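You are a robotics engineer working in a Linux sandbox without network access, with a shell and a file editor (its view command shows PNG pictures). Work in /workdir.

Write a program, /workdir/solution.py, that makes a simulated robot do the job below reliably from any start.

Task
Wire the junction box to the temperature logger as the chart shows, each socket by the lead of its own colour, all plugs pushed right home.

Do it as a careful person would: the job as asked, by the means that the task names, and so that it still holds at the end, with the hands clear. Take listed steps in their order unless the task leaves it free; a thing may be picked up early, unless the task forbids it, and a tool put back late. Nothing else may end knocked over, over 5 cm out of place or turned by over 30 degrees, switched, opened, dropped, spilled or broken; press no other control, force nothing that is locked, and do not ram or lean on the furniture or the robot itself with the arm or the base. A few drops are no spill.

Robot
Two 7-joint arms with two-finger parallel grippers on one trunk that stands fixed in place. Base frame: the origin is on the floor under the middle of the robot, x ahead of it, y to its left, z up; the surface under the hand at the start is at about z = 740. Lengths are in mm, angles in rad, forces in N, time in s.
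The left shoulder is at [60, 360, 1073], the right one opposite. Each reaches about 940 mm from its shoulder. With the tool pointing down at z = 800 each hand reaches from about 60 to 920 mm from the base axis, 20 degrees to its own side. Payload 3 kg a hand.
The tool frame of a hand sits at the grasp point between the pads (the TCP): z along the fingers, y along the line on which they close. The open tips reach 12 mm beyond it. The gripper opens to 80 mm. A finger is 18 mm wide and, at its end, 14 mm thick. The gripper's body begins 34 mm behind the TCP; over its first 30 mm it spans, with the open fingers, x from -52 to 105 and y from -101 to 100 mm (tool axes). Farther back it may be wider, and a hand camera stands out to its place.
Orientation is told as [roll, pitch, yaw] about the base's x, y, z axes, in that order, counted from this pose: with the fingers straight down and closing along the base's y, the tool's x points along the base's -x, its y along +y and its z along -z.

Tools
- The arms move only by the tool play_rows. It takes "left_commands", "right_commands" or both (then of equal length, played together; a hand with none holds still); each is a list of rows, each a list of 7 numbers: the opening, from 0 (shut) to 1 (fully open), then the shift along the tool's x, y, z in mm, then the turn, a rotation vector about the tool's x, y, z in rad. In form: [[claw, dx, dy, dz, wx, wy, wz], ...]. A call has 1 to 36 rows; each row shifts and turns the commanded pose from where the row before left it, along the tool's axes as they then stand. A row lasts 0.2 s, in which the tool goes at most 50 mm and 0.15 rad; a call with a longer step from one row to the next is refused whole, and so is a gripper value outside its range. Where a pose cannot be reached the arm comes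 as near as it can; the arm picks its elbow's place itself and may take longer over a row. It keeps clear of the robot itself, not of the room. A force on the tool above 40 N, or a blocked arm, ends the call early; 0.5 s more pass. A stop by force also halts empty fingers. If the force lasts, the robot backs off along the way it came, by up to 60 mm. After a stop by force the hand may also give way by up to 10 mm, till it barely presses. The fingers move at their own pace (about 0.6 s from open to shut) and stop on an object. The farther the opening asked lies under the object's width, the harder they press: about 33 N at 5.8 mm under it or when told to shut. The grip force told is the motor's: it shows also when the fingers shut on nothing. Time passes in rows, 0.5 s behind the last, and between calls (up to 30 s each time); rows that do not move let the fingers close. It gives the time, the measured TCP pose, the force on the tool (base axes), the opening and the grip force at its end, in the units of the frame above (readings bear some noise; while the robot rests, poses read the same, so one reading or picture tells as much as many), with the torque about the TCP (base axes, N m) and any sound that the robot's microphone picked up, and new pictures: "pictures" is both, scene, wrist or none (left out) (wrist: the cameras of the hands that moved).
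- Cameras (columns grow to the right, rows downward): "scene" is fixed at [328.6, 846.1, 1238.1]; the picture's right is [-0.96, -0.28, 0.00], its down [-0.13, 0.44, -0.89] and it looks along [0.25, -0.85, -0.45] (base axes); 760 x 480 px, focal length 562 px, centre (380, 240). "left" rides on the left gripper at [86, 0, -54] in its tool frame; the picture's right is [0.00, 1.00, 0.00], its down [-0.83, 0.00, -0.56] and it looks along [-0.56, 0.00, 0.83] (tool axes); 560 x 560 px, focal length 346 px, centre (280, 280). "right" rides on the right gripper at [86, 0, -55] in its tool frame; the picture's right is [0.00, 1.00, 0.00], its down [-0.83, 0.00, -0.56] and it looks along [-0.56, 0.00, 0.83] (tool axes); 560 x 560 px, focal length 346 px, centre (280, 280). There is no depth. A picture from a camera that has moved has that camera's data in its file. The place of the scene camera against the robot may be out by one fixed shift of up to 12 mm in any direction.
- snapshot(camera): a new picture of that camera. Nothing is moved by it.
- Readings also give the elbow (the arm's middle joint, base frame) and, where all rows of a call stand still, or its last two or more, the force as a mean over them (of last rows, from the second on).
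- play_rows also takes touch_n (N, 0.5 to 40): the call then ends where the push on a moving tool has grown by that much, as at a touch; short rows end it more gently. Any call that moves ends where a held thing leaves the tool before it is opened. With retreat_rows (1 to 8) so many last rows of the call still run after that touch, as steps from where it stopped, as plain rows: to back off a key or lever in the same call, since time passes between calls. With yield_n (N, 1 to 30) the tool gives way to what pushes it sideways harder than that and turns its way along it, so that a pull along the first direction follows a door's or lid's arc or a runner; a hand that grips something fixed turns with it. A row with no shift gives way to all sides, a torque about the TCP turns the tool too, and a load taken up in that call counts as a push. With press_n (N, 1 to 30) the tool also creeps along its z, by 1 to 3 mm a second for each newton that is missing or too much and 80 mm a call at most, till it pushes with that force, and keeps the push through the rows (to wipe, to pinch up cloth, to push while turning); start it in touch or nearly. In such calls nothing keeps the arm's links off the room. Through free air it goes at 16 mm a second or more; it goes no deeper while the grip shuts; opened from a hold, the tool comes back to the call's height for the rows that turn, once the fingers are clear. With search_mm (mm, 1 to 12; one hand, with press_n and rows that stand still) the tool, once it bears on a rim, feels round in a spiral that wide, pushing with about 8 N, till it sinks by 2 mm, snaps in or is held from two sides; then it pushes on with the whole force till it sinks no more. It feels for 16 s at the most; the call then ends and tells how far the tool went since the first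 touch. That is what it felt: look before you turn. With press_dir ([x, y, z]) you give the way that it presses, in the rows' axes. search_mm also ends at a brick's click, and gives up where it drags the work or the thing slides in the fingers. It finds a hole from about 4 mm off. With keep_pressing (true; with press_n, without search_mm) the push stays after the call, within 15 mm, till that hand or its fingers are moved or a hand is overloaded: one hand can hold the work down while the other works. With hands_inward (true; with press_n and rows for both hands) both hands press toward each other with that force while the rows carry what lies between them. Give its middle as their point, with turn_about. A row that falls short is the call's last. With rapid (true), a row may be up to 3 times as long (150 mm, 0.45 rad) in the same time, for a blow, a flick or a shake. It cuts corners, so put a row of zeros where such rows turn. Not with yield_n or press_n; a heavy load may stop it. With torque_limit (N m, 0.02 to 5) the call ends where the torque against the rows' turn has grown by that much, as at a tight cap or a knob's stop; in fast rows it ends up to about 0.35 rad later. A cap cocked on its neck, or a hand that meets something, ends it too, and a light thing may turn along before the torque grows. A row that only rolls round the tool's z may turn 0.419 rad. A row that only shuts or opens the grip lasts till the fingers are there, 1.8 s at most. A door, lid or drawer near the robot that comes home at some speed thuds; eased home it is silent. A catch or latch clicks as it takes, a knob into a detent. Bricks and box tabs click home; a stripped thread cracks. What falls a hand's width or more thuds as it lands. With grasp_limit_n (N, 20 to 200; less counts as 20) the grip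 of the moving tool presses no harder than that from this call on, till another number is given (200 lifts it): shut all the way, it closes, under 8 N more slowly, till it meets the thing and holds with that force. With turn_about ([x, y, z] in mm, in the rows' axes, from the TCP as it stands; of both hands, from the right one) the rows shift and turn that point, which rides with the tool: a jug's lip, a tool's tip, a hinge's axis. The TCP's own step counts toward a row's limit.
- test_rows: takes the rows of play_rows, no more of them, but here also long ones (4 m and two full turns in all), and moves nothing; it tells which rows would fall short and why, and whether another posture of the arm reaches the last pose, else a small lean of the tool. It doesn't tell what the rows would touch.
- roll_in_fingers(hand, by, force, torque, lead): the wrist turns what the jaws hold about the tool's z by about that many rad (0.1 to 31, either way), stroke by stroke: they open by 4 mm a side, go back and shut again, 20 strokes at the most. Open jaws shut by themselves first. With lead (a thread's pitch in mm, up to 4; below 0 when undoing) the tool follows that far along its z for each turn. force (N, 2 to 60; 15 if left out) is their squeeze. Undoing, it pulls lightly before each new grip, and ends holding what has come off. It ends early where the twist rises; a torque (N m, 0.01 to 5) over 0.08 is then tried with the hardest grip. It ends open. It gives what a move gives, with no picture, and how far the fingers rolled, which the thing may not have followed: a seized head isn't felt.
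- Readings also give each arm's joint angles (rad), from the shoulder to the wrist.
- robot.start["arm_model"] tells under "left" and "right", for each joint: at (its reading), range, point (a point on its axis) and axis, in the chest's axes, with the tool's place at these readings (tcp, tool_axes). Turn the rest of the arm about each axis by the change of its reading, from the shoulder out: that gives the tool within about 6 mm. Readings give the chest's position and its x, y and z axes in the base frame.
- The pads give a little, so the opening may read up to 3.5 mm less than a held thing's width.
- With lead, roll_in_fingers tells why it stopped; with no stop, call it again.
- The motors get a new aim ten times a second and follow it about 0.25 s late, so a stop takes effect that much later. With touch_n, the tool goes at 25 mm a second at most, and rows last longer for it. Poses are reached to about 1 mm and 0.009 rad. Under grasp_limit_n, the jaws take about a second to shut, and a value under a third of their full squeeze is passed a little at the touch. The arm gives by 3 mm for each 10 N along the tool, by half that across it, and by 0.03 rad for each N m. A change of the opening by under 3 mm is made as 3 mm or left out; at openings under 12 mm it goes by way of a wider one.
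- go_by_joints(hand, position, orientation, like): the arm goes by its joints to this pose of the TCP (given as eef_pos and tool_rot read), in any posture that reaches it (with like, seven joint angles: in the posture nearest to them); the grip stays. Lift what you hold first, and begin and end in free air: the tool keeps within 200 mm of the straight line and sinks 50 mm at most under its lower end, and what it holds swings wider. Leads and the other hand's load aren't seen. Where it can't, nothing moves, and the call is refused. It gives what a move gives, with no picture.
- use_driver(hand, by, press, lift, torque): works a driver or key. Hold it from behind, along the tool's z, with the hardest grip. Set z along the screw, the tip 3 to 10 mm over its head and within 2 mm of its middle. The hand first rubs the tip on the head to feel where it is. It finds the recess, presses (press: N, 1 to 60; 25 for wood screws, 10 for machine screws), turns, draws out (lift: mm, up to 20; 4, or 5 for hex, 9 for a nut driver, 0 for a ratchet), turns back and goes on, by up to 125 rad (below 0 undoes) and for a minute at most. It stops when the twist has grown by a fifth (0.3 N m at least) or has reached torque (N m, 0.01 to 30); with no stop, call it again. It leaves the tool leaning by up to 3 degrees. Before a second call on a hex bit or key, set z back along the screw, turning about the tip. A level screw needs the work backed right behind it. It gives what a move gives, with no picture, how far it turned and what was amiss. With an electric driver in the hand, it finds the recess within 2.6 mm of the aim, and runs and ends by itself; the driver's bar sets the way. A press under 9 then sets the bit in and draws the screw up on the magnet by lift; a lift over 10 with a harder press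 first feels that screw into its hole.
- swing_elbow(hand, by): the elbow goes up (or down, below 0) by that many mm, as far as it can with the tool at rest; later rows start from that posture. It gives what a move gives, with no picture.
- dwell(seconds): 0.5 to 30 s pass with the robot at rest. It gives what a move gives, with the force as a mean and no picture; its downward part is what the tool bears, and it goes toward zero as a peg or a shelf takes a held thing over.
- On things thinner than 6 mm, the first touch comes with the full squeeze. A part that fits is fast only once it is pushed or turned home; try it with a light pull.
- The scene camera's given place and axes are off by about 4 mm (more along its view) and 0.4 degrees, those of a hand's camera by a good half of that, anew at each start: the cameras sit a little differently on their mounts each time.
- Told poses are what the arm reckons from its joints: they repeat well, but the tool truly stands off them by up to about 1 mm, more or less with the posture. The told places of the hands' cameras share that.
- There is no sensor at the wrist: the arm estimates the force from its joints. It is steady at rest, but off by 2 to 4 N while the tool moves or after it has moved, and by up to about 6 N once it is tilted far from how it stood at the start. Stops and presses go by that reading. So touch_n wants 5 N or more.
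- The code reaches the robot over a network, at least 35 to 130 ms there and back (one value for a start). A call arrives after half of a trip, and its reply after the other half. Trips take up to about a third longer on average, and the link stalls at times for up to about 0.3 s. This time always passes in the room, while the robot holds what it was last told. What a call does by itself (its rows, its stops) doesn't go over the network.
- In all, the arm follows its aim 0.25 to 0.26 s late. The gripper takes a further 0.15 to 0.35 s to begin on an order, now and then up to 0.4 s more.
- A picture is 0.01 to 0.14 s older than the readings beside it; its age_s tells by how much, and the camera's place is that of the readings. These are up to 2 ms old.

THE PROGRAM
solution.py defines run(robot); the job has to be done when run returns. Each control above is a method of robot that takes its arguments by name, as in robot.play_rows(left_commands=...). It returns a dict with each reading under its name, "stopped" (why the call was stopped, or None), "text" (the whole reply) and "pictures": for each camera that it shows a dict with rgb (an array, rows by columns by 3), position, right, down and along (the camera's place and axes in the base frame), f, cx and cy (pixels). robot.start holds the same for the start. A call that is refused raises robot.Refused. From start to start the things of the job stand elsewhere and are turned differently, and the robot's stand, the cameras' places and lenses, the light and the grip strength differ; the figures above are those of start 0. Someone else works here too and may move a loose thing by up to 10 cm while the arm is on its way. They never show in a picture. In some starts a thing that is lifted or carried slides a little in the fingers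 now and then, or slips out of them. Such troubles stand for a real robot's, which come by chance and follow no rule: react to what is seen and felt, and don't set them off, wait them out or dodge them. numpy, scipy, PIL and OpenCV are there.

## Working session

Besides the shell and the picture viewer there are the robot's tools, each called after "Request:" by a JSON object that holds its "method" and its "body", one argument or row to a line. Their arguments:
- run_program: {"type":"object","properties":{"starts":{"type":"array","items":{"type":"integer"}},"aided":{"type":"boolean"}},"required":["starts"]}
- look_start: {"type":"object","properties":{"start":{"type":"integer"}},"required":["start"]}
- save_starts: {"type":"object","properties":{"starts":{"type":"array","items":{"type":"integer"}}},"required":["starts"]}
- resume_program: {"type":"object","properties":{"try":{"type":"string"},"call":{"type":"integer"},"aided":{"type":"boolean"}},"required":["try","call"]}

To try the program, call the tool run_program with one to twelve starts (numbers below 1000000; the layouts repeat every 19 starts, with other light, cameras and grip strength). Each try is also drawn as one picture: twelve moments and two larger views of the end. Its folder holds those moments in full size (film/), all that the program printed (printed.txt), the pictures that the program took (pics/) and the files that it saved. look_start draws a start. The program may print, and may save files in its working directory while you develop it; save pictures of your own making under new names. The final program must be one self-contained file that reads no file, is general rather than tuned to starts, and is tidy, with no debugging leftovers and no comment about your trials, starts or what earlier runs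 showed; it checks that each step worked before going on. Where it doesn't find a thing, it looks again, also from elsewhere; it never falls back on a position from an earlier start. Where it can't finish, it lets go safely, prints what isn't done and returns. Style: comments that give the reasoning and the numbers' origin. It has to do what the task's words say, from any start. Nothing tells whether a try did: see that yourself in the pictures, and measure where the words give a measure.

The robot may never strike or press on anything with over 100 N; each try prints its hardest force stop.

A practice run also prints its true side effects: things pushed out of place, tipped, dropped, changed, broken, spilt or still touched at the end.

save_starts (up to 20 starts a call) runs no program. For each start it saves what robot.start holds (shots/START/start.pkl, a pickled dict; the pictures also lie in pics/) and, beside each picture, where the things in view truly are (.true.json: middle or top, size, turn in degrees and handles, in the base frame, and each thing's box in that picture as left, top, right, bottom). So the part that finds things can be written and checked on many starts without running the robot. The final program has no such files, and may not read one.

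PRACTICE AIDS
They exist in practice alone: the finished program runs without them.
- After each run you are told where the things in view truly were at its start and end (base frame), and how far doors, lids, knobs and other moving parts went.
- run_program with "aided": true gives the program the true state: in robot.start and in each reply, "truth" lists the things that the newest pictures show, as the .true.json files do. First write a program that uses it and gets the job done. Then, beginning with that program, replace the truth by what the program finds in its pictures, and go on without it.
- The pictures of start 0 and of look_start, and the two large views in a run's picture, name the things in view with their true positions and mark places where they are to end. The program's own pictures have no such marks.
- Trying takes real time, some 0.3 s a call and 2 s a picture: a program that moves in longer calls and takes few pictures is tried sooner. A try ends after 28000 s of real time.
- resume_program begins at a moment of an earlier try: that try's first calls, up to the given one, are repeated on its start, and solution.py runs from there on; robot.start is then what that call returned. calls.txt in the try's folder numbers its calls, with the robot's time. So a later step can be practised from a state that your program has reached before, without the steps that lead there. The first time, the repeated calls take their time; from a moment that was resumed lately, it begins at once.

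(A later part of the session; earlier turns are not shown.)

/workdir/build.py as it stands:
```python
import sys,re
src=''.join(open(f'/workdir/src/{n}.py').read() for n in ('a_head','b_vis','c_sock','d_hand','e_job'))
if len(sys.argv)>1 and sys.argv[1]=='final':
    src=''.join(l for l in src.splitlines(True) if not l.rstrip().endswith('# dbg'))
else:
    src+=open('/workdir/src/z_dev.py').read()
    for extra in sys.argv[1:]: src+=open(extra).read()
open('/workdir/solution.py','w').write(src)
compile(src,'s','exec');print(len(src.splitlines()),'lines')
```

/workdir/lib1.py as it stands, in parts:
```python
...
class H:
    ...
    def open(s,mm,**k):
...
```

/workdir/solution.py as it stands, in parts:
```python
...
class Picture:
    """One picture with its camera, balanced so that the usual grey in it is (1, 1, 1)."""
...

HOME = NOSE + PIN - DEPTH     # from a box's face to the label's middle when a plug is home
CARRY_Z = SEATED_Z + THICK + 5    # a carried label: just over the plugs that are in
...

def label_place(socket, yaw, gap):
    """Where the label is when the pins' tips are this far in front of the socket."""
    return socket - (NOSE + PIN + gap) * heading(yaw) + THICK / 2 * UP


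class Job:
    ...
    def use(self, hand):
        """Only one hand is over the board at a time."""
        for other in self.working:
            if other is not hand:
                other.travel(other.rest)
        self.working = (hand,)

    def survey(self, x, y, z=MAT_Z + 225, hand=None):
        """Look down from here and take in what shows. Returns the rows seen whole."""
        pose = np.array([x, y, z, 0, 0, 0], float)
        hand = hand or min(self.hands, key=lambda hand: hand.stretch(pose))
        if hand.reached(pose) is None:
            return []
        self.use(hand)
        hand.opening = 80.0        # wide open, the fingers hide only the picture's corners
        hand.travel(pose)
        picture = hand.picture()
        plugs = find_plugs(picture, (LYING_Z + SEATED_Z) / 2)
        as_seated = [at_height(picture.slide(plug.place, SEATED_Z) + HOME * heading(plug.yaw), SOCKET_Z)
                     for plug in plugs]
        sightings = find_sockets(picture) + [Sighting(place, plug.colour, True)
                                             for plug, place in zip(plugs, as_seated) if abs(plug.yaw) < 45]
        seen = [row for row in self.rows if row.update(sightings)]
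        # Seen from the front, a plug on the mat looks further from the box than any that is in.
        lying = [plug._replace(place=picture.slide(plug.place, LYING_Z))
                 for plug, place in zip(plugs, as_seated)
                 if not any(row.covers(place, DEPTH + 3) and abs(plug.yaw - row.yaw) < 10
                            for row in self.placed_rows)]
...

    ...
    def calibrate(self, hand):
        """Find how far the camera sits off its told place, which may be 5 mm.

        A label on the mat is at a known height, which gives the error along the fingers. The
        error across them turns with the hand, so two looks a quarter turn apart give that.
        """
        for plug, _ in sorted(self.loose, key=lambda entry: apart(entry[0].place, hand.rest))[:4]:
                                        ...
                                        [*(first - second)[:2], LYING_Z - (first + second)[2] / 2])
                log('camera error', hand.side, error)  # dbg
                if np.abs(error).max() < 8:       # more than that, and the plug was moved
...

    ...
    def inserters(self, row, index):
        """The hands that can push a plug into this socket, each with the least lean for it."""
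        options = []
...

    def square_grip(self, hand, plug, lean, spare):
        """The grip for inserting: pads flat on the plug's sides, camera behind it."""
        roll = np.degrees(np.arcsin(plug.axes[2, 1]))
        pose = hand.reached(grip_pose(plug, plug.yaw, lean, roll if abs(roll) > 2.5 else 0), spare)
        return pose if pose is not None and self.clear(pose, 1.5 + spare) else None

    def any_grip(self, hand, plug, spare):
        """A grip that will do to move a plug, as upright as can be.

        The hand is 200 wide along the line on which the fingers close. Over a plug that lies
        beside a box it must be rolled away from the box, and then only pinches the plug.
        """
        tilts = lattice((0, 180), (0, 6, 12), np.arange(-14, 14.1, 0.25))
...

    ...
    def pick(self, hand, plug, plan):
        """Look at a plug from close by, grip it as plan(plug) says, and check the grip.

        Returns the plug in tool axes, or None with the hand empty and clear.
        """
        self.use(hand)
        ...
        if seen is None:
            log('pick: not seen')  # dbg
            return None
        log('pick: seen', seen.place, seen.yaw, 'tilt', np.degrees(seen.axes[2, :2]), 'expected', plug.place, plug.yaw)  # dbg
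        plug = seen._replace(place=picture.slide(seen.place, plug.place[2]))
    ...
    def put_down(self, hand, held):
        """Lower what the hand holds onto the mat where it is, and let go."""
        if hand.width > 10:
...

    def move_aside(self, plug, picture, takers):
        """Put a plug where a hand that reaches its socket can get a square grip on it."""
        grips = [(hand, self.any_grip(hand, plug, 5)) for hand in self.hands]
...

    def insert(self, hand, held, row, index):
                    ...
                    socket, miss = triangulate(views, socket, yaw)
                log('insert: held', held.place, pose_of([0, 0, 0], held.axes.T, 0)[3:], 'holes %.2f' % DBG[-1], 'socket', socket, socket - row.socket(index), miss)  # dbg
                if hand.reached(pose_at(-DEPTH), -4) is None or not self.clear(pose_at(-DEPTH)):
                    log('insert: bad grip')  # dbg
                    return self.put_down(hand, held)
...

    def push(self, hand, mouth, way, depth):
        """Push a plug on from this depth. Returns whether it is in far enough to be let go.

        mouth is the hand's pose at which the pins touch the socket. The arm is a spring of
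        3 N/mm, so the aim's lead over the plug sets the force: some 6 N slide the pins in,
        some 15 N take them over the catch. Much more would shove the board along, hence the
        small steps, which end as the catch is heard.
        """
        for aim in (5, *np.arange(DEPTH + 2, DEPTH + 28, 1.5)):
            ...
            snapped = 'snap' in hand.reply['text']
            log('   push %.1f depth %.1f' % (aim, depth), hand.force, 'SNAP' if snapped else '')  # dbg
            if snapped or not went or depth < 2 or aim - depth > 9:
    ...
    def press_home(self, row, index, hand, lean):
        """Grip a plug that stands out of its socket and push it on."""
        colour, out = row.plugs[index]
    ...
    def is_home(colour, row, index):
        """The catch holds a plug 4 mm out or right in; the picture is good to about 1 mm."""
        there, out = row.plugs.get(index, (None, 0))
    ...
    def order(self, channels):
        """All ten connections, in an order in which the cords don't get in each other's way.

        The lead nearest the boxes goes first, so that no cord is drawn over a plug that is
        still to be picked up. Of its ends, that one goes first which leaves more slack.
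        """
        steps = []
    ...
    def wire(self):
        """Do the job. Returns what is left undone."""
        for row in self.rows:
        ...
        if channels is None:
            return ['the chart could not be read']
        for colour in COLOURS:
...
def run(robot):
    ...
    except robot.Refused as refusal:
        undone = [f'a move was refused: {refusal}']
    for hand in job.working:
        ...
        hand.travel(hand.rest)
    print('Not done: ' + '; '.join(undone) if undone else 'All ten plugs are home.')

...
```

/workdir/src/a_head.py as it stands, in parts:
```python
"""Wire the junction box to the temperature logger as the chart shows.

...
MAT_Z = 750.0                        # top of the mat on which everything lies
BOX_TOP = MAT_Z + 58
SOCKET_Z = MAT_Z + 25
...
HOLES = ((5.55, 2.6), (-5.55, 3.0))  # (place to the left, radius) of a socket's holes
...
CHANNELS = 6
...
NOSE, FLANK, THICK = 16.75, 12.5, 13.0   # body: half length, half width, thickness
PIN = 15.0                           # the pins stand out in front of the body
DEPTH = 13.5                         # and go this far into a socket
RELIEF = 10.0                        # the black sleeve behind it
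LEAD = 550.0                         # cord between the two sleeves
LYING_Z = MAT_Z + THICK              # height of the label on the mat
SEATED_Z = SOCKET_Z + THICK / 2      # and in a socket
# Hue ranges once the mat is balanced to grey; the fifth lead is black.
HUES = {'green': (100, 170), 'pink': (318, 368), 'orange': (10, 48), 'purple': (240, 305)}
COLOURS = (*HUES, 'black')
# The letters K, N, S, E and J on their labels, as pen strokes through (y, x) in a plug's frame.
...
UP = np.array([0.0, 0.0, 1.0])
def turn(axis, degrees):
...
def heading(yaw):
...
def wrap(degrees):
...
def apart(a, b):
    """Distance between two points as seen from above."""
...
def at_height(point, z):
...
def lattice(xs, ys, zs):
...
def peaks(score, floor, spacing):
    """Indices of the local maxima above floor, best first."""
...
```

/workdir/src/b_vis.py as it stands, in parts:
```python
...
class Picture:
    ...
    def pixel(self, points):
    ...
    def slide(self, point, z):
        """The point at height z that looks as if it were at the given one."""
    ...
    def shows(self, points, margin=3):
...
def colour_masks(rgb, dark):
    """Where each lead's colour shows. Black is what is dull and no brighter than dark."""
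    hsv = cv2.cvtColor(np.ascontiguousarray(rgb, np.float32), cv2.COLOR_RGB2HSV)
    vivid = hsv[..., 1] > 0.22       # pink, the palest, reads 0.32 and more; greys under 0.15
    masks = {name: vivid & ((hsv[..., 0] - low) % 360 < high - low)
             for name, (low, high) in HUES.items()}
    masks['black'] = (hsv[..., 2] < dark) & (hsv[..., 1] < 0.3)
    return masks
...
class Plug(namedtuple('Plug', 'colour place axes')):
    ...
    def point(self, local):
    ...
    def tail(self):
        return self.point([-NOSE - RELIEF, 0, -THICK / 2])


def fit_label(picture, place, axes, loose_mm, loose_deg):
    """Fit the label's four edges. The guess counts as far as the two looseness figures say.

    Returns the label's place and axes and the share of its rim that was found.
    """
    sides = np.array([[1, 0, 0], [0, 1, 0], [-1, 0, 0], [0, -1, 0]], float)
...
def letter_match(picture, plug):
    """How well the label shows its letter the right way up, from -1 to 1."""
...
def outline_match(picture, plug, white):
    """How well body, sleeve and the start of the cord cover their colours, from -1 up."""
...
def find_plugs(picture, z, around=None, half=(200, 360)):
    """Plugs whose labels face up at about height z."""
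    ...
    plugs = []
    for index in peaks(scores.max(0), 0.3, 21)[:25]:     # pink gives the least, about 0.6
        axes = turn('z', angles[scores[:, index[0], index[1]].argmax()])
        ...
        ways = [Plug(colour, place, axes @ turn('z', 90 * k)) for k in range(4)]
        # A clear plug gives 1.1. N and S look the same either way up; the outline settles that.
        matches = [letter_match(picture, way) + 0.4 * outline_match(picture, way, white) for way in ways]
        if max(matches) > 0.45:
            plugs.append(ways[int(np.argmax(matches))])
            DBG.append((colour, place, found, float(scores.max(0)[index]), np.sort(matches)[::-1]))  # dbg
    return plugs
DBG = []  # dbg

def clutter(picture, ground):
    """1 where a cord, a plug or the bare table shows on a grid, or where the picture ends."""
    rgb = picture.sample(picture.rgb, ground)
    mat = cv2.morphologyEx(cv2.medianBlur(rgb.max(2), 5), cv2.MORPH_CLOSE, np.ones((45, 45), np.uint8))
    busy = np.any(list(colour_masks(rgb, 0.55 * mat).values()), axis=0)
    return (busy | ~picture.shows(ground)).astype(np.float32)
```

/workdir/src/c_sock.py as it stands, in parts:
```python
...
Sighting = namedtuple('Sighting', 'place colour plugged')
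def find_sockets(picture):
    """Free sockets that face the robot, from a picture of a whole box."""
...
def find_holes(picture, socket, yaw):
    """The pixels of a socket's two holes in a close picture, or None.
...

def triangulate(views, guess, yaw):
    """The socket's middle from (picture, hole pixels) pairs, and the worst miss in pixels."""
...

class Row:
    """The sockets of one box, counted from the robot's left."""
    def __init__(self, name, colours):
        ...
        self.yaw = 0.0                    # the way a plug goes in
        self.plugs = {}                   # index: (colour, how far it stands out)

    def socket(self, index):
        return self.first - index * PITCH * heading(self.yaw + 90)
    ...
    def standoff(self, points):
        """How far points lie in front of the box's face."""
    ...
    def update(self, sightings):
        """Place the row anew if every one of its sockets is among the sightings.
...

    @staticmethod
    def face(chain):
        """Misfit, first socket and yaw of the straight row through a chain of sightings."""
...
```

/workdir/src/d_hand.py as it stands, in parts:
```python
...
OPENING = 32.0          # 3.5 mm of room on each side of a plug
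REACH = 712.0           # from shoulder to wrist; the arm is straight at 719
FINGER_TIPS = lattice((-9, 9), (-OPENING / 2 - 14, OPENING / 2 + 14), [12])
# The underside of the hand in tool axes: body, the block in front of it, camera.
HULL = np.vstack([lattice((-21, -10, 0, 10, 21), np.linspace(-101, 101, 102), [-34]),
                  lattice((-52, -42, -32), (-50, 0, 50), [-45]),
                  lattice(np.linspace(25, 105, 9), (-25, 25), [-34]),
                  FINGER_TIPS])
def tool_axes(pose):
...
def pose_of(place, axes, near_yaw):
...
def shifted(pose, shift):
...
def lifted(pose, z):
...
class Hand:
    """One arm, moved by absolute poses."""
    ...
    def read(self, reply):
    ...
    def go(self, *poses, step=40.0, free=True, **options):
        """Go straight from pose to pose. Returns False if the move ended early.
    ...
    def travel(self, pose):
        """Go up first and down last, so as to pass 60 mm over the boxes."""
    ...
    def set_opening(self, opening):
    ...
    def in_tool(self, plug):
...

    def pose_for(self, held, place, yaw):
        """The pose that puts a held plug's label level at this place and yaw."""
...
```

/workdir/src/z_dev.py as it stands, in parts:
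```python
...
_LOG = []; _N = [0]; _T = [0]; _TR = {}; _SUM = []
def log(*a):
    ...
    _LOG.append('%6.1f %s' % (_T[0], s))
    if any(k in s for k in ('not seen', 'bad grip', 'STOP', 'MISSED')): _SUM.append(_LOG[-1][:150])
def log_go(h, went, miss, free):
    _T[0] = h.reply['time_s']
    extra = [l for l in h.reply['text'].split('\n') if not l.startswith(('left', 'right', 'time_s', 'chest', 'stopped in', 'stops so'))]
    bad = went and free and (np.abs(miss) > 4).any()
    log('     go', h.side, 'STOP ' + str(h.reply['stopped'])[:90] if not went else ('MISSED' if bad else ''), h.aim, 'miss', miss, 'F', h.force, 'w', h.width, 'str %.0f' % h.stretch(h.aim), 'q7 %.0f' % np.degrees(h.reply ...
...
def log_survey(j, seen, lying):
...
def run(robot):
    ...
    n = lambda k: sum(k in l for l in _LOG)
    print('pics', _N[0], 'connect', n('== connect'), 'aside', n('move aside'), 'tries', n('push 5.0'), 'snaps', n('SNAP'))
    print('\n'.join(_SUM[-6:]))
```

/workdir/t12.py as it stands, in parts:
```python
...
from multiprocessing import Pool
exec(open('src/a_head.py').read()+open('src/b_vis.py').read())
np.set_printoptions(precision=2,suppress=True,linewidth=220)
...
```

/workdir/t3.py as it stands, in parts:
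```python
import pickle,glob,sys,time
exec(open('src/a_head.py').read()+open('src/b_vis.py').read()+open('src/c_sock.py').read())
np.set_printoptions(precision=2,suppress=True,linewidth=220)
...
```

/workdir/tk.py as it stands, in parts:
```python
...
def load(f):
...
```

```bash
cd /workdir && cp -r src src_v1 && python3 - <<'EOF'
def sub(path,a,b):
    s=open(path).read(); assert s.count(a)==1,(path,a,s.count(a)); open(path,'w').write(s.replace(a,b))
sub('src/a_head.py',"""# Hue ranges once the mat is balanced to grey; the fifth lead is black.
HUES = {'green': (100, 170), 'pink': (318, 368), 'orange': (10, 48), 'purple': (240, 305)}
""","""# Hue from, hue to and least saturation, once the mat is balanced to grey. Bright light
# makes pink paler and bluer. The fifth lead is black.
HUES = {'green': (100, 170, 0.22), 'pink': (298, 368, 0.16),
        'orange': (10, 48, 0.22), 'purple': (240, 298, 0.22)}
""")
sub('src/b_vis.py',"""    vivid = hsv[..., 1] > 0.22       # pink, the palest, reads 0.32 and more; greys under 0.15
    masks = {name: vivid & ((hsv[..., 0] - low) % 360 < high - low)
             for name, (low, high) in HUES.items()}
""","""    masks = {name: (hsv[..., 1] > vivid) & ((hsv[..., 0] - low) % 360 < high - low)
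             for name, (low, high, vivid) in HUES.items()}
""")
sub('src/b_vis.py',"""    for index in peaks(scores.max(0), 0.3, 21)[:25]:     # pink gives the least, about 0.6""",
"""    for index in peaks(scores.max(0), 0.2, 21)[:35]:     # pink gives the least, 0.3 to 0.6""")
sub('src/b_vis.py',"""        # A clear plug gives 1.1. N and S look the same either way up; the outline settles that.
        matches = [letter_match(picture, way) + 0.4 * outline_match(picture, way, white) for way in ways]
        if max(matches) > 0.45:
            plugs.append(ways[int(np.argmax(matches))])
""","""        # N and S look the same either way up; the outline settles that.
        matches = [letter_match(picture, way) + 0.5 * outline_match(picture, way, white) for way in ways]
        plug = ways[int(np.argmax(matches))]
        if letter_match(picture, plug) > 0.55:       # a clear label gives 0.9, other print 0.3
            plugs.append(plug)
""")
sub('src/b_vis.py',"""def clutter(picture, ground):
    \"\"\"1 where a cord, a plug or the bare table shows on a grid, or where the picture ends.\"\"\"
""","""def clutter(picture, ground, ignored):
    \"\"\"1 where a grid shows a lead not of the ignored colour, or bare table, or nothing.\"\"\"
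""")
sub('src/b_vis.py',"""    busy = np.any(list(colour_masks(rgb, 0.55 * mat).values()), axis=0)
""","""    busy = np.any([mask for name, mask in colour_masks(rgb, 0.55 * mat).items() if name != ignored], axis=0)
""")
sub('src/b_vis.py',"""        return self.point([-NOSE - RELIEF, 0, -THICK / 2])
""","""        return self.point([-NOSE - RELIEF, 0, -THICK / 2])

    def covers(self, points, margin):
        \"\"\"Which points lie over the plug, from its sleeve to its pins.\"\"\"
        along, beside = ((points - self.place) @ turn('z', self.yaw)).T[:2]
        return ((along > -NOSE - RELIEF - margin) & (along < NOSE + PIN + margin)
                & (np.abs(beside) < FLANK + margin))
""")
s=open('src/c_sock.py').read()
a=s.index('def triangulate');b=s.index('class Row:')
s=s[:a]+'''def place_socket(picture, guess, yaw):
    """A socket's middle from a close picture, or None. The holes' spacing tells how far it is."""
    seen = find_holes(picture, guess, yaw)
    if seen is None:
        return None
    holes = np.array([side * heading(yaw + 90) for side, _ in HOLES])

    def misses(place):      # holes are found to about 0.15 px; the guess is good to about 3 mm
        return np.r_[(picture.pixel(place + holes) - seen).ravel() / 0.15, (place - guess) / 3]

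    return least_squares(misses, guess).x


'''+s[b:]
open('src/c_sock.py','w').write(s)
sub('src/c_sock.py',"""        self.plugs = {}                   # index: (colour, how far it stands out)
""","""        self.plugs = {}                   # index: (colour, how far it stands out)
        self.picture = None               # the last one that showed the row
""")
sub('src/c_sock.py',"""    @staticmethod
    def face(chain):""","""    def unmoved(self, sightings):
        \"\"\"Whether all its sockets but one, which a cord may hide, show where they were.\"\"\"
        return sum(all(apart(seen.place, self.socket(index)) > 5 for seen in sightings)
                   for index in range(len(self.colours))) <= 1

    @staticmethod
    def face(chain):""")
sub('src/d_hand.py',"""FINGER_TIPS = lattice((-9, 9), (-OPENING / 2 - 14, OPENING / 2 + 14), [12])
""","""FINGER_TIPS = lattice((-9, 0, 9), np.outer((-1, 1), OPENING / 2 + np.array([0, 7, 14])).ravel(), [12])
""")
EOF
cat > src/e_job.py <<'EOF'


# ---------------------------------------------------------------- the job

HOME = NOSE + PIN - DEPTH         # from a box's face to the label's middle when a plug is home
CARRY_Z = SEATED_Z + THICK + 5    # a carried label: just over the plugs that are in
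LEANS = range(0, 15, 2)           # leaning adds reach; from 15 on the camera nears the cords
GRIP_PLACES = (3, 9, -3)          # behind a plug's middle; the 18 mm pads stay on its body
TRIES = 12                        # for one socket, before it is given up
# Between them these show all the table that the arms reach, the likeliest parts first.
VIEWPOINTS = [(x, y, MAT_Z + 240) for x in (630, 490, 720) for y in (300, -80, 110, -280, 490)]


class Step(namedtuple('Step', 'colour row index')):
    """One connection to make."""

    @property
    def socket(self):
        return self.row.socket(self.index)

    @property
    def done(self):
        """The catch holds a plug 4 mm out or right in; the picture is good to about 1 mm."""
        there, out = self.row.plugs.get(self.index, (None, 0))
        return there == self.colour and out < 2


def grip_pose(plug, back, yaw, lean, roll):
    """Fingers round the plug, this far behind its middle, their tips level with its underside."""
    pose = np.array([0, 0, 0, yaw, lean, roll], float)
    axes = tool_axes(pose)
    hold = plug.place - back * heading(plug.yaw) - 4 * UP
    z = plug.place[2] - THICK + 0.6 - (FINGER_TIPS @ axes.T)[:, 2].min()
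    return shifted(pose, hold + axes[:, 2] * (z - hold[2]) / axes[2, 2])


def label_place(socket, yaw, gap):
    """Where the label is when the pins' tips are this far in front of the socket."""
    return socket - (NOSE + PIN + gap) * heading(yaw) + THICK / 2 * UP


def seated_plug(row, index):
    colour, out = row.plugs[index]
    return Plug(colour, label_place(row.socket(index), row.yaw, out - DEPTH), turn('z', row.yaw))


class Job:
    def __init__(self, robot):
        self.hands = Hand(robot, 'left'), Hand(robot, 'right')
        self.junction = Row('junction box', [None] * len(COLOURS))
        self.logger = Row('logger', ['white'] * CHANNELS)
        self.rows = self.junction, self.logger
        self.loose = []              # the plugs on the mat, newest sighting first
        self.sightings = []          # of sockets, in the last survey
        self.fresh = set()           # the rows looked at since anything was last touched
        self.working = self.hands    # the hands that are not at rest

    # ---- looking

    def use(self, hand):
        """Only one hand is over the board at a time."""
        for other in self.working:
            if other is not hand:
                other.travel(other.rest)
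        self.working = (hand,)

    def picture_from(self, pose):
        """A picture by the hand at work if it gets there with ease, else by the nearer one."""
        hand = min(self.hands, key=lambda hand: (hand not in self.working or hand.stretch(pose) > 650,
                                                 hand.stretch(pose)))
        self.use(hand)
        hand.opening = 80.0        # wide open, the fingers hide only the picture's corners
        hand.travel(pose)
        return hand.picture()

    def survey(self, x, y, z):
        """Look down from here and take in what shows. Returns the rows seen whole."""
        picture = self.picture_from(np.array([x, y, z, 0, 0, 0], float))
        plugs = find_plugs(picture, (LYING_Z + SEATED_Z) / 2)
        as_seated = [at_height(picture.slide(plug.place, SEATED_Z) + HOME * heading(plug.yaw), SOCKET_Z)
                     for plug in plugs]
        self.sightings = find_sockets(picture) + [Sighting(place, plug.colour, True) for plug, place
                                                  in zip(plugs, as_seated) if abs(plug.yaw) < 45]
        seen = [row for row in self.rows if row.update(self.sightings)]
        for row in seen:
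            row.picture = picture
        # Seen from the front, a plug on the mat looks further from the box than any that is in.
        lying = [Plug(plug.colour, picture.slide(plug.place, LYING_Z), turn('z', plug.yaw))
                 for plug, place in zip(plugs, as_seated)
                 if not any(row.covers(place, DEPTH + 3) and abs(plug.yaw - row.yaw) < 10
                            for row in self.placed_rows)]
        self.loose = lying + [plug for plug in self.loose if not picture.shows(plug.place, 40) and not any(
            new.colour == plug.colour and apart(new.place, plug.place) < 25 for new in lying)]
        log_survey(self, seen, lying)  # dbg
        return seen

    @property
    def placed_rows(self):
        return [row for row in self.rows if row.first is not None]

    def look_at(self, row):
        """Place a row and its plugs anew: from in front of where it was, else from further round."""
        x, y, _ = row.middle
        near = (x - 125, y, MAT_Z + 225), (x - 160, y + 25, MAT_Z + 200), (x - 100, y - 25, MAT_Z + 250)
        if (row in self.fresh or any(row in self.survey(*view) for view in near) or row.unmoved(self.sightings)
                or any(row in self.survey(*view) for view in VIEWPOINTS)):
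            self.fresh.add(row)
        return row in self.fresh

    def seated(self):
        return [seated_plug(row, index) for row in self.rows for index in row.plugs]

    def lead(self, colour):
        """The plugs of one lead, as far as they are known."""
        return [plug for plug in self.seated() + self.loose if plug.colour == colour][:2]

    def others(self, plug):
        return [other for other in self.seated() + self.loose
                if other.colour != plug.colour or apart(other.place, plug.place) > 30]

    def find_lead(self, colour):
        """The loose plugs of a lead; looks all over the table if one of the two is missing."""
        for view in VIEWPOINTS:
            if len(self.lead(colour)) == 2:
                break
            self.survey(*view)
        return [plug for plug in self.lead(colour) if plug.place[2] < SOCKET_Z]

    @staticmethod
    def close_look(hand, plug, reach):
        """The same plug, within reach of where it was, in a picture from where the hand is."""
        picture = hand.picture()
        found = [seen for seen in find_plugs(picture, plug.place[2], plug.place, (reach + 15, reach + 15))
                 if seen.colour == plug.colour and abs(wrap(seen.yaw - plug.yaw)) < 30]
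        return min(found, key=lambda seen: apart(seen.place, plug.place), default=None), picture

    def calibrate(self, hand):
        """Find how far the camera sits off its told place, which may be 5 mm.

        A label on the mat is at a known height, which gives the error along the fingers. The
        error across them turns with the hand, so two looks a quarter turn apart give that.
        """
        self.use(hand)
        for plug in sorted(self.loose, key=lambda plug: apart(plug.place, hand.rest))[:4]:
            looks = []
            for yaw in (0, 80 * hand.sign):
                pose = hand.reached(np.r_[at_height(plug.place, BOX_TOP + 15), yaw, 0, 0])
                seen = pose is not None and hand.travel(pose) and self.close_look(hand, plug, 25)[0]
                if seen:
                    looks.append((seen.place, tool_axes(hand.pose)))
            if len(looks) == 2:
                (first, first_axes), (second, second_axes) = looks
                error = np.linalg.solve([*(second_axes - first_axes)[:2], (first_axes + second_axes)[2] / 2],
                                        [*(first - second)[:2], LYING_Z - (first + second)[2] / 2])
                log('camera error', hand.side, error)  # dbg
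                if np.abs(error).max() < 8:       # more than that, and the plug was moved
                    hand.camera_error += error
                    return

    def read_chart(self):
        """The chart stands 170 behind the gap between the boxes."""
        behind = (self.junction.socket(len(COLOURS) - 1) + self.logger.first) / 2 + [170, -20, 0]
        for back, side, z, lean in ((230, 0, 270, 38), (260, 20, 250, 42), (220, -20, 290, 33)):
            pose = np.array([behind[0] - back, behind[1] + side, MAT_Z + z, 0, lean, 0])
            channels = read_chart(self.picture_from(pose), behind)
            log('chart', channels, DBG[-1])  # dbg
            if channels:
                return channels
        return None

    # ---- planning

    def clear(self, pose, margin=1.5, plugs=()):
        """Whether the hand stays off the boxes, and its open fingers off these plugs."""
        axes = tool_axes(pose)
        hull = pose[:3] + HULL @ axes.T
        low = hull[hull[:, 2] < BOX_TOP + 0.6]
        return not (any(row.covers(low, margin).any() for row in self.rows)
                    or any(plug.covers(pose[:3] + FINGER_TIPS @ axes.T, 1.5).any()
                           for plug in plugs if apart(plug.place, pose) < 75))

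    def inserters(self, step):
        """The hands that can push a plug into this socket, each with the least lean for it."""
        options = []
        for hand in self.hands:
            for lean in LEANS:
                pose = np.r_[step.socket - 15 * heading(step.row.yaw) + 6 * UP, step.row.yaw, lean, 0]
                if hand.reached(pose) is not None:
                    # Upright is best, but better to lean than to work with a straight arm.
                    stretch = hand.stretch(pose)
                    options.append((lean + 0.6 * max(stretch - 685, 0) + stretch / 1e3, hand, lean))
        leans = {}
        for _, hand, lean in sorted(options, key=lambda option: option[0]):
            leans.setdefault(hand, lean)
        return list(leans.items())

    def square_grip(self, hand, plug, lean, backs, spare):
        """The grip for inserting: pads flat on the plug's sides, camera behind it.

        A plug that lies on a cord is tilted, and the hand tilts with it.
        """
        pitch, roll = np.degrees(np.arcsin(plug.axes[2, :2]))
        tilt = np.clip(lean + pitch, 0, max(LEANS)), roll if abs(roll) > 2.5 else 0
        for back in backs:
            pose = hand.reached(grip_pose(plug, back, plug.yaw, *tilt), spare)
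            if pose is not None and self.clear(pose, 1.5 + spare, self.others(plug)):
                return pose
        return None

    def any_grip(self, hand, plug, backs, spare):
        """A grip that will do to move a plug, as upright as can be.

        The hand is 200 wide along the line on which the fingers close. Over a plug that lies
        beside a box it must be rolled away from the box, and then only pinches the plug.
        """
        tilts = lattice((0, 180), (0, 6, 12), np.arange(-14, 14.1, 0.25))
        others = self.others(plug)
        for back in backs:
            for reverse, lean, roll in sorted(tilts, key=lambda tilt: np.abs(tilt) @ (1 / 45, 0.2, 1)):
                pose = hand.reached(grip_pose(plug, back, plug.yaw + reverse, lean, roll), spare)
                if pose is not None and self.clear(pose, 1.5, others):
                    return pose
        return None

    def resting_places(self, plug, step):
        """Clear spots to put a plug on, best first: in front of its socket and facing it."""
        row = step.row
        best = step.socket - 100 * heading(row.yaw)
        ground = row.picture.ground(MAT_Z + 3, best, (150, 250))
        busy = clutter(row.picture, ground, plug.colour)
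        spots = ground[::4, ::4].reshape(-1, 3)
        other_end = max((end.tail for end in self.lead(plug.colour)), key=lambda end: apart(end, plug.tail))
        span = max(apart(other_end, plug.tail), LEAD - 30)
        x, y = np.mgrid[-36:37, -36:37]
        options = []
        for angle in range(-180, 180, 15):
            way = heading(row.yaw + angle)
            along, beside = np.abs(x * way[0] + y * way[1]), np.abs(y * way[0] - x * way[1])
            # Costs in mm of way: a cord under the body tilts it, one under a finger matters less.
            weight = 0.6 * ((along < NOSE + 1) & (beside < FLANK + 2)) + 0.1 * ((along < 14) & (beside < 31))
            cost = cv2.filter2D(busy, -1, weight)[::4, ::4].ravel() + 1.5 * abs(angle)
            cost += np.linalg.norm((spots - best)[:, :2], axis=1)
            fits = np.linalg.norm((spots - (NOSE + RELIEF) * way - other_end)[:, :2], axis=1) <= span
            for box in self.rows:
                fits &= ~box.covers(spots, NOSE + PIN + 6)
            # Leave room for the fingers round it, and keep its cord off the other plugs too.
            for other in self.others(plug):
                for behind in (0, 45, 90):
                    fits &= ~other.covers(spots - behind * way, 40)
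            options += [(cost[k], angle, k) for k in np.flatnonzero(fits & (cost < 600))]
        return (Plug(plug.colour, at_height(spots[k], LYING_Z), turn('z', row.yaw + angle))
                for _, angle, k in sorted(options))

    def serves(self, there, hand, grip, plug, takers):
        """Whether a hand with this grip can put the plug there, and a taker then grip it square."""
        spin = wrap(there.yaw - plug.yaw)
        end = np.r_[there.place + turn('z', spin) @ (grip[:3] - plug.place), grip[3] + spin, grip[4:]]
        reached = hand.reached(end, 5)
        if reached is None or abs(reached[3] - end[3]) > 1 or not self.clear(end, 5):
            return False
        # The stiff cord may turn the plug by 25 degrees once it is let go.
        settled = [there._replace(axes=turn('z', there.yaw + off)) for off in (-25, 25)]
        return any(all(self.square_grip(taker, way, lean, GRIP_PLACES[:1], 5) is not None for way in settled)
                   for taker, lean in takers)

    # ---- handling

    def pick(self, hand, plug, plan):
        """Look at a plug from close by, grip it as plan(plug) says, and check the grip.

        Returns the plug in tool axes, or None with the hand empty and clear.
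        """
        self.use(hand)
        self.fresh.clear()
        hand.opening = OPENING
        hover = plan(plug)
        if hover is None or not hand.travel(shifted(hover, 42 * UP)):
            return None
        seen, picture = self.close_look(hand, plug, 25)
        self.loose = [other for other in self.loose if other is not plug]
        if seen is None:
            log('pick: not seen')  # dbg
            return None
        log('pick: seen', seen.place, seen.yaw, 'tilt', np.degrees(seen.axes[2, :2]), 'expected', plug.place, plug.yaw)  # dbg
        # Its size tells its height to about 1 mm; it may lie on a cord, but not in the mat.
        plug = seen._replace(place=picture.slide(seen.place, max(seen.place[2] - 1, plug.place[2])))
        grip = plan(plug)
        if grip is None or not hand.go(shifted(grip, 16 * UP), step=20):
            log('pick: bad grip')  # dbg
            return None
        hand.go(grip, step=2, free=False, touch_n=6)
        # A finger may stand on a cord (4 thick); any higher, and it stands on something else.
        if hand.pose[2] < grip[2] + 6:
            hand.set_opening(0)
            if hand.width > 26:        # a cord is caught beside the plug: grip above it
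                hand.set_opening(OPENING)
                hand.go(shifted(grip, 5 * UP))
                hand.set_opening(0)
        if hand.holds_plug:
            return hand.in_tool(plug)
        log('pick: bad grip, width', hand.width, 'over', hand.pose[2] - grip[2])  # dbg
        self.let_go(hand)
        return None

    @staticmethod
    def carry(hand, held, row, pose):
        """Take a held plug up, and over the other plugs to above this pose."""
        height = CARRY_Z - (tool_axes(pose) @ held.place)[2]
        start = lifted(hand.aim, height)
        away = shifted(start, -max(50 - row.standoff(start[:3]), 0) * heading(row.yaw))   # room to turn the pins
        return hand.go(start, away, lifted(pose, height), step=15)

    @staticmethod
    def let_go(hand):
        hand.set_opening(OPENING)
        hand.go(shifted(hand.aim, 40 * UP), step=15)

    def put_down(self, hand, held):
        """Lower what the hand holds onto the mat where it is, and let go."""
        if hand.width > 10:
            body = held.point(lattice((-NOSE, NOSE), (-FLANK, FLANK), [-THICK]))
            lowest = (np.vstack([body, FINGER_TIPS]) @ tool_axes(hand.aim).T)[:, 2].min()
            down = shifted(hand.aim, (MAT_Z + 0.3 - lowest - hand.aim[2]) * UP)
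            if hand.go(lifted(down, min(down[2] + 16, hand.aim[2])), step=15):
                hand.go(down, step=2, free=False, touch_n=6)
        self.let_go(hand)

    def move_aside(self, plug, step, takers, backs):
        """Put a plug where a hand that reaches its socket can get a square grip on it."""
        grips = [(hand, self.any_grip(hand, plug, backs, 5)) for hand in self.hands]
        for hand, grip in sorted((pair for pair in grips if pair[1] is not None),
                                 key=lambda pair: pair[0].stretch(pair[1])):
            there = next((there for there in self.resting_places(plug, step)
                          if self.serves(there, hand, grip, plug, takers)), None)
            if there is None:
                continue
            log('move aside', hand.side, grip, 'to', there.place, there.yaw)  # dbg
            held = self.pick(hand, plug, lambda seen: self.any_grip(hand, seen, backs, 0))
            if held is not None:
                start, axes = hand.aim, tool_axes(hand.aim)
                spin = wrap(there.yaw - held._replace(axes=axes @ held.axes).yaw)
                self.carry(hand, held, step.row,
                           np.r_[there.place - turn('z', spin) @ axes @ held.place, start[3] + spin, start[4:]])
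                self.put_down(hand, held)
            return

    def insert(self, hand, held, step):
        """Carry a held plug to its socket, line it up and push it home; else put it down."""
        socket, yaw = step.socket, step.row.yaw

        def pose_at(gap):
            return hand.pose_for(held, label_place(socket, yaw, gap), yaw)

        if not self.carry(hand, held, step.row, pose_at(30)):
            return self.put_down(hand, held)
        for _ in range(4):
            # From 30 and 20 mm away the holes show beyond the plug at any of the leans. Plug and
            # socket are placed in the same picture, so the camera's errors mostly cancel.
            for gap in (30, 20):
                if not (hand.go(pose_at(gap), step=10) and hand.holds_plug):
                    return self.put_down(hand, held)
                seen, picture = self.close_look(hand, hand.in_base(held), 10)
                found = place_socket(picture, socket, yaw)
                if seen is None or found is None:
                    log('insert: not seen', 'plug' if seen is None else 'socket')  # dbg
                    return self.put_down(hand, held)
                held = hand.in_tool(Plug(seen.colour, *fit_label(picture, seen.place, seen.axes, 10, 15)[:2]))
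                socket = found
                log('insert: held', held.place, pose_of([0, 0, 0], held.axes.T, 0)[3:], 'holes %.2f' % DBG[-1], 'socket', socket, socket - step.socket)  # dbg
                if hand.reached(pose_at(-DEPTH), -4) is None or not self.clear(pose_at(-DEPTH)):
                    log('insert: bad grip')  # dbg
                    return self.put_down(hand, held)
            if hand.go(pose_at(3), step=8) and self.push(hand, step, pose_at(0), 0):
                return self.let_go(hand)
        hand.go(pose_at(30), step=5, free=False)
        return self.put_down(hand, held)

    @staticmethod
    def push(hand, step, mouth, depth):
        """Push a plug on from this depth. Returns whether it is in far enough to be let go.

        mouth is the hand's pose at which the pins touch the socket. The arm is a spring of
        3 N/mm, so the aim's lead over the plug sets the force: some 6 N slide the pins in,
        some 15 N take them over the catch. Much more would shove the board along, hence the
        small steps, which end as the catch is heard.
        """
        way, snapped = heading(step.row.yaw), False
        for aim in (5, *np.arange(DEPTH + 2, DEPTH + 20, 1.5)):
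            if aim < depth:
                continue
            went = hand.go(shifted(mouth, aim * way), step=2, free=False)
            depth = (hand.pose - mouth)[:3] @ way
            snapped = 'snap' in hand.reply['text']
            log('   push %.1f depth %.1f' % (aim, depth), hand.force, 'SNAP' if snapped else '')  # dbg
            if snapped or not went or depth < 2 or aim - depth > 9:
                break
        hand.go(shifted(hand.aim, ((hand.pose - hand.aim)[:3] @ way) * way), free=False)   # ease off
        if snapped:
            step.row.plugs[step.index] = step.colour, 0.0
        return snapped or (depth > 7 and hand.holds_plug)

    def press_home(self, step, hand, lean, backs):
        """Grip a plug that stands out of its socket and push it on."""
        depth = DEPTH - step.row.plugs[step.index][1]
        if self.pick(hand, seated_plug(step.row, step.index),
                     lambda seen: self.square_grip(hand, seen, lean, backs, 0)) is not None:
            self.push(hand, step, shifted(hand.aim, -depth * heading(step.row.yaw)), depth)
            self.let_go(hand)

    # ---- the wiring

    def advance(self, step, tried):
        """Do the next thing toward a connection. Returns False if there is nothing to be done.

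        What keeps failing is varied: the grip moves along the plug, and every fourth try
        begins by putting the plug elsewhere.
        """
        log('== connect', step.colour, step.row.name, step.index, 'try', tried)  # dbg
        takers = self.inserters(step)
        backs = np.roll(GRIP_PLACES, -(tried // 2))
        if step.index in step.row.plugs:
            if not takers or step.row.plugs[step.index][0] != step.colour:
                return False
            self.press_home(step, *takers[0], backs)
            return True
        found = self.find_lead(step.colour)
        if not (takers and found):
            return False
        # The junction box stands on the left and gets the lead's left end.
        plug = (max if step.row is self.junction else min)(found, key=lambda plug: plug.place[1])
        direct = [(hand, lean) for hand, lean in takers if self.square_grip(hand, plug, lean, backs, 2) is not None]
        if direct and tried % 4 < 3:
            hand, lean = direct[0]
            log('direct', hand.side, lean)  # dbg
            held = self.pick(hand, plug, lambda seen: self.square_grip(hand, seen, lean, backs, 0))
            if held is not None:
                self.insert(hand, held, step)
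        else:
            self.move_aside(plug, step, takers, backs)
        return True

    def order(self, channels):
        """All ten connections, in an order in which the cords don't get in each other's way.

        The lead nearest the boxes goes first, so that no cord is drawn over a plug that is
        still to be picked up. Of its ends, that one goes first which leaves more slack.
        """
        ends = {colour: sorted((plug.tail for plug in self.find_lead(colour)), key=lambda end: end[1])
                for colour in COLOURS}
        steps = []
        for colour in sorted(COLOURS, key=lambda colour: -max([end[0] for end in ends[colour]], default=0)):
            pair = [Step(colour, self.junction, self.junction.colours.index(colour)),
                    Step(colour, self.logger, channels[colour])]
            if ends[colour] and apart(pair[0].socket, ends[colour][0]) > apart(pair[1].socket, ends[colour][-1]):
                pair.reverse()
            steps += pair
        return steps

    def next_step(self, tries):
        """The first open step. Those wait that keep failing, or would bury another lead's plug."""
        def buries(step):
            below = Plug(None, label_place(step.socket, step.row.yaw, -DEPTH), turn('z', step.row.yaw))
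            return any(below.covers(plug.place, 30) for plug in self.loose if plug.colour != step.colour)

        return min((step for step in tries if not step.done and tries[step] < TRIES),
                   key=lambda step: (tries[step] // 4, buries(step)), default=None)

    def wire(self):
        """Do the job. Returns what is left undone."""
        for view in VIEWPOINTS:
            self.survey(*view)
            if len(self.placed_rows) == len(self.rows):
                break
        else:
            return ['the boxes were not found']
        for hand in self.hands[::-1]:
            self.calibrate(hand)
        channels = self.read_chart()
        if channels is None:
            return ['the chart could not be read']
        for row in self.rows:
            self.look_at(row)
        tries = dict.fromkeys(self.order(channels), 0)
        while True:
            # Act only on a fresh look. Later work may disturb earlier work, so end on one too.
            step = self.next_step(tries)
            for row in [step.row] if step else self.rows:
                if not self.look_at(row):
                    return [f'the {row.name} is no longer to be seen']
            if step != self.next_step(tries):
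                continue
            if step is None:
                return [f'{step.colour} is not home in socket {step.index + 1} of the {step.row.name}'
                        for step in tries if not step.done]
            tries[step] += 1 if self.advance(step, tries[step]) else 4
            self.look_at(step.row)


def run(robot):
    job = Job(robot)
    try:
        undone = job.wire()
    except robot.Refused as refusal:
        undone = [f'a move was refused: {refusal}']
    for hand in job.working:
        if hand.opening == 0:
            job.let_go(hand)
        hand.travel(hand.rest)
    print('Not done: ' + '; '.join(undone) if undone else 'All ten plugs are home.')
EOF
python3 - <<'EOF'
def sub(path,a,b):
    s=open(path).read(); assert s.count(a)==1,(path,a,s.count(a)); open(path,'w').write(s.replace(a,b))
sub('/workdir/src/d_hand.py',"""    def pose_for(self""","""    def in_base(self, held):
        axes = tool_axes(self.pose)
        return Plug(held.colour, self.pose[:3] + axes @ held.place, axes @ held.axes)

    def pose_for(self""")
sub('/workdir/src/e_job.py',"""                start, axes = hand.aim, tool_axes(hand.aim)
                spin = wrap(there.yaw - held._replace(axes=axes @ held.axes).yaw)
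                self.carry(hand, held, step.row,
                           np.r_[there.place - turn('z', spin) @ axes @ held.place, start[3] + spin, start[4:]])
""","""                self.carry(hand, held, step.row, taken_along(hand.pose, hand.in_base(held), there))
""")
sub('/workdir/src/e_job.py',"""        spin = wrap(there.yaw - plug.yaw)
        end = np.r_[there.place + turn('z', spin) @ (grip[:3] - plug.place), grip[3] + spin, grip[4:]]
""","""        end = taken_along(grip, plug, there)
""")
sub('/workdir/src/e_job.py',"""def label_place(""","""def taken_along(pose, plug, there):
    \"\"\"The pose of a hand that holds a plug, once that is shifted and turned to lie there.\"\"\"
    spin = wrap(there.yaw - plug.yaw)
    return np.r_[there.place + turn('z', spin) @ (pose[:3] - plug.place), pose[3] + spin, pose[4:]]


def label_place(""")
EOF
python3 build.py; cat t7.py
```

```text
1245 lines
import pickle,time
exec(open('solution.py').read())
class Rb: pass
for st in (9,8,6,4,2):
    rb=Rb();rb.start=pickle.load(open('shots/9/start.pkl','rb'))
    j=Job(rb)
    for side in ('left','right'):
        c=pickle.load(open(f'runs/005_start{st}/survey_{side}.pkl','rb')) if st!=4 else None
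        if c is None: break
        h=j.left
        h.picture=lambda:Picture(c);h.travel=lambda p:True;j.use=lambda h:None
        j.survey(500,300,hand=h)
    if c is None: continue
    print('start',st)
    steps=j.order(dict(green=1,pink=0,orange=3,purple=2,black=5))
    for colour,row,index in steps:
        tk=j.inserters(row,index);found=j.lying(colour)[0]
        plug,pic=(max if row is j.junction else min)(found,key=lambda e:e[0].place[1])
        direct=[(h.side,l) for h,l in tk if j.square_grip(h,plug,l,2) is not None]
        print(' ',colour,row.name,index,[(h.side,int(l)) for h,l in tk],'direct',direct,end=' ')
        if not direct:
            t0=time.time()
            for h in j.hands:
                g=j.any_grip(h,plug,5)
                if g is not None:
                    t=j.resting_place(h,g,plug,pic,tk);print(h.side,g,'->',_LOG[-1][7:] if t else None,'%.1fs'%(time.time()-t0),end=' ')
        print()
```

```bash
cd /workdir && cat > t7.py <<'EOF'
import pickle,time,sys
exec(open('solution.py').read())
class Rb: pass
for st in (9,8,6,1,2):
    rb=Rb();rb.start=pickle.load(open('shots/9/start.pkl','rb'))
    j=Job(rb)
    for side in ('left','right'):
        c=pickle.load(open(f'runs/005_start{st}/survey_{side}.pkl','rb'))
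        j.picture_from=lambda pose:Picture(c)
        j.survey(500,300,0)
    j.survey=lambda *a:[]
    print('start',st,[(r.first,r.yaw) for r in j.rows],len(j.loose))
    steps=j.order(dict(green=1,pink=0,orange=3,purple=2,black=5))
    for step in steps:
        tk=j.inserters(step);found=j.find_lead(step.colour)
        if not found: print('  no',step.colour);continue
        plug=(max if step.row is j.junction else min)(found,key=lambda e:e.place[1])
        direct=[(h.side,l) for h,l in tk if j.square_grip(h,plug,l,GRIP_PLACES,2) is not None]
        print(' ',step.colour,step.row.name[:4],step.index,[(h.side,int(l)) for h,l in tk],'direct',direct,end=' ')
        if not direct:
            t0=time.time()
            for h in j.hands:
                g=j.any_grip(h,plug,GRIP_PLACES,5)
                if g is not None:
                    t=next((t for t in j.resting_places(plug,step) if j.serves(t,h,g,plug,tk)),None)
                    print(h.side,g[3:],'->',((t.place-step.socket)[:2],round(t.yaw)) if t else None,'%.1fs'%(time.time()-t0),end=' ')
        print()
        j.loose=[p for p in j.loose if p is not plug];step.row.plugs[step.index]=step.colour,0
EOF
python3 t7.py
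```

```text
start 9 [(array([708.99, 387.19, 775.  ]), 0.23631467844730025), (array([707.19,  31.53, 775.  ]), -0.07752159247225165)] 10
  pink logg 0 [('left', 0), ('right', 0)] direct [] right [-90.47   0.     9.25] -> (array([-102.  ,   14.14]), 0) 0.9s 
  pink junc 1 [('left', 0)] direct [] left [89.85  0.   -9.25] -> (array([-138.  ,  -54.41]), 0) 0.8s 
  black junc 4 [('left', 0), ('right', 14)] direct [] left [89.98  0.   -6.25] -> (array([-102.  ,   -2.41]), 0) 0.8s 
  black logg 5 [('right', 0)] direct [] left [-89.96   0.     6.25] -> (array([-94.  , 122.14]), 0) 0.7s right [-89.96   0.     6.25] -> (array([-94.  , 122.14]), 0) 1.6s 
  green logg 1 [('right', 0), ('left', 0)] direct [('right', 0)] 
  green junc 0 [('left', 0)] direct [('left', 0)] 
  purple junc 3 [('left', 0)] direct [('left', 0)] 
  purple logg 2 [('right', 0), ('left', 0)] direct [('right', 0), ('left', 0)] 
  orange logg 3 [('right', 0), ('left', 14)] direct [('right', 0), ('left', 14)] 
  orange junc 2 [('left', 0)] direct [('left', 0)] 
start 8 [(array([804.82, 484.35, 775.  ]), -0.25497030918198504), (array([808.12, 130.53, 775.  ]), 0.014399612729107503)] 10
  pink logg 0 [('left', 0)] direct [] right [-90.17   0.     9.  ] -> (array([-102.  ,   -6.03]), 0) 0.9s 
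  pink junc 1 [('left', 0)] direct [] left [90.24  0.   -9.25] -> (array([-138.  ,  -57.55]), 0) 0.7s 
  black junc 4 [('left', 0)] direct [] left [89.89  0.   -6.25] -> (array([-102.  ,   -1.55]), 0) 0.7s 
  black logg 5 [('right', 0)] direct [] left [-89.82   0.     6.25] -> (array([-98.  , 117.97]), 0) 0.7s right [-89.82   0.     6.25] -> (array([-98.  , 117.97]), 0) 1.3s 
  green logg 1 [('left', 6)] direct [] left [-90.08  12.     0.25] -> (array([-102.  ,   -2.03]), 0) 0.6s right [-90.08   0.     0.  ] -> (array([-102.  ,   -2.03]), 0) 1.3s 
  green junc 0 [('left', 0)] direct [('left', 0)] 
  purple junc 3 [('left', 0)] direct [('left', 0)] 
  purple logg 2 [('left', 14), ('right', 14)] direct [('left', 14), ('right', 14)] 
  orange logg 3 [('right', 12), ('left', 14)] direct [('right', 12), ('left', 14)] 
  orange junc 2 [('left', 0)] direct [('left', 0)] 
start 6 [(array([809.85, 384.81, 775.  ]), 0.3382612174914783), (array([808.8 ,  30.91, 775.  ]), 0.03718486160984469)] 10
  pink logg 0 [('left', 12), ('right', 14)] direct [] right [-90.24   0.     9.  ] -> (array([-102.  ,    5.94]), 0) 0.9s 
  pink junc 1 [('left', 0)] direct [] left [90.06  0.   -9.  ] -> (array([-142.  ,  -54.59]), 0) 0.7s 
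  black junc 4 [('left', 0)] direct [] left [88.98  0.   -6.25] -> (array([-102.  ,   -2.59]), 0) 0.8s 
  black logg 5 [('right', 0)] direct [] right [-89.77   0.     6.25] -> (array([-98.  , 117.94]), 0) 0.8s 
  green logg 1 [('right', 14), ('left', 14)] direct [('right', 14)] 
  green junc 0 [('left', 0)] direct [('left', 0)] 
  purple junc 3 [('left', 0)] direct [('left', 0)] 
  purple logg 2 [('right', 6)] direct [('right', 6)] 
  orange logg 3 [('right', 0)] direct [('right', 0)] 
  orange junc 2 [('left', 0)] direct [('left', 0)] 
start 1 [(array([805.86, 363.84, 775.  ]), -0.20221740971611268), (array([806.05,   8.54, 775.  ]), -0.5026523080073417)] 10
  pink logg 0 [('left', 14), ('right', 14)] direct [] right [-90.87   0.     9.  ] -> (array([-102.  ,    2.88]), -1) 0.9s 
  pink junc 1 [('left', 0)] direct [] left [90.51  0.   -9.  ] -> (array([-142.  ,  -53.65]), 0) 0.7s 
  black junc 4 [('left', 0)] direct [] left [89.35  0.   -6.25] -> (array([-102.  ,   -1.65]), 0) 0.7s 
  black logg 5 [('right', 0)] direct [] right [-90.19   0.     6.25] -> (array([-94.  , 118.88]), -1) 0.8s 
  green logg 1 [('right', 10)] direct [('right', 10)] 
  green junc 0 [('left', 0)] direct [('left', 0)] 
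  purple junc 3 [('left', 0)] direct [('left', 0)] 
  purple logg 2 [('right', 2)] direct [('right', 2)] 
  orange logg 3 [('right', 0)] direct [('right', 0)] 
  orange junc 2 [('left', 0)] direct [('left', 0)] 
start 2 [(array([689.83, 351.01, 775.  ]), 0.7463122211780302), (array([695.28,  -0.63, 775.  ]), 0.6813730588458071)] 10
  pink logg 0 [('right', 0), ('left', 0)] direct [] right [-89.31   0.     9.25] -> (array([-97.99,   0.81]), 1) 1.2s 
  pink junc 1 [('left', 0)] direct [] left [90.54  0.   -9.25] -> (array([-137.99,  -59.3 ]), 1) 0.8s 
  black junc 4 [('left', 0), ('right', 8)] direct [] left [90.36  0.   -6.25] -> (array([-97.99,  -3.3 ]), 1) 0.6s 
  black logg 5 [('right', 0)] direct [] left [-89.36   0.     7.75] -> (array([-93.99, 120.81]), 1) 0.6s right [-89.36   0.     6.25] -> (array([-93.99, 120.81]), 1) 1.4s 
  green logg 1 [('right', 0), ('left', 0)] direct [('right', 0)] 
  green junc 0 [('left', 0)] direct [('left', 0)] 
  purple junc 3 [('left', 0), ('right', 14)] direct [('left', 0)] 
  purple logg 2 [('right', 0), ('left', 4)] direct [('right', 0), ('left', 4)] 
  orange logg 3 [('right', 0), ('left', 14)] direct [('right', 0), ('left', 14)] 
  orange junc 2 [('left', 0)] direct [('left', 0)] 
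```

```bash
cd /workdir && python3 - <<'EOF'
s=open('src/z_dev.py').read()
s=s.replace("    _T[0] = h.reply['time_s']\n    extra","    _T[0] = h.reply['time_s']\n    if _T[0] > 1000: raise TimeoutError\n    extra")
s=s.replace("if any(k in s for k in ('not seen', 'bad grip', 'STOP', 'MISSED')): _SUM.append(_LOG[-1][:150])","if any(k in s for k in ('not seen', 'bad grip', 'STOP', 'MISSED')) and 'as was asked' not in s: _SUM.append(_LOG[-1][:110])")
s=s.replace("print('pics'","print('t', _T[0], 'pics'")
open('src/z_dev.py','w').write(s)
EOF
python3 build.py
```

```text
1246 lines
```

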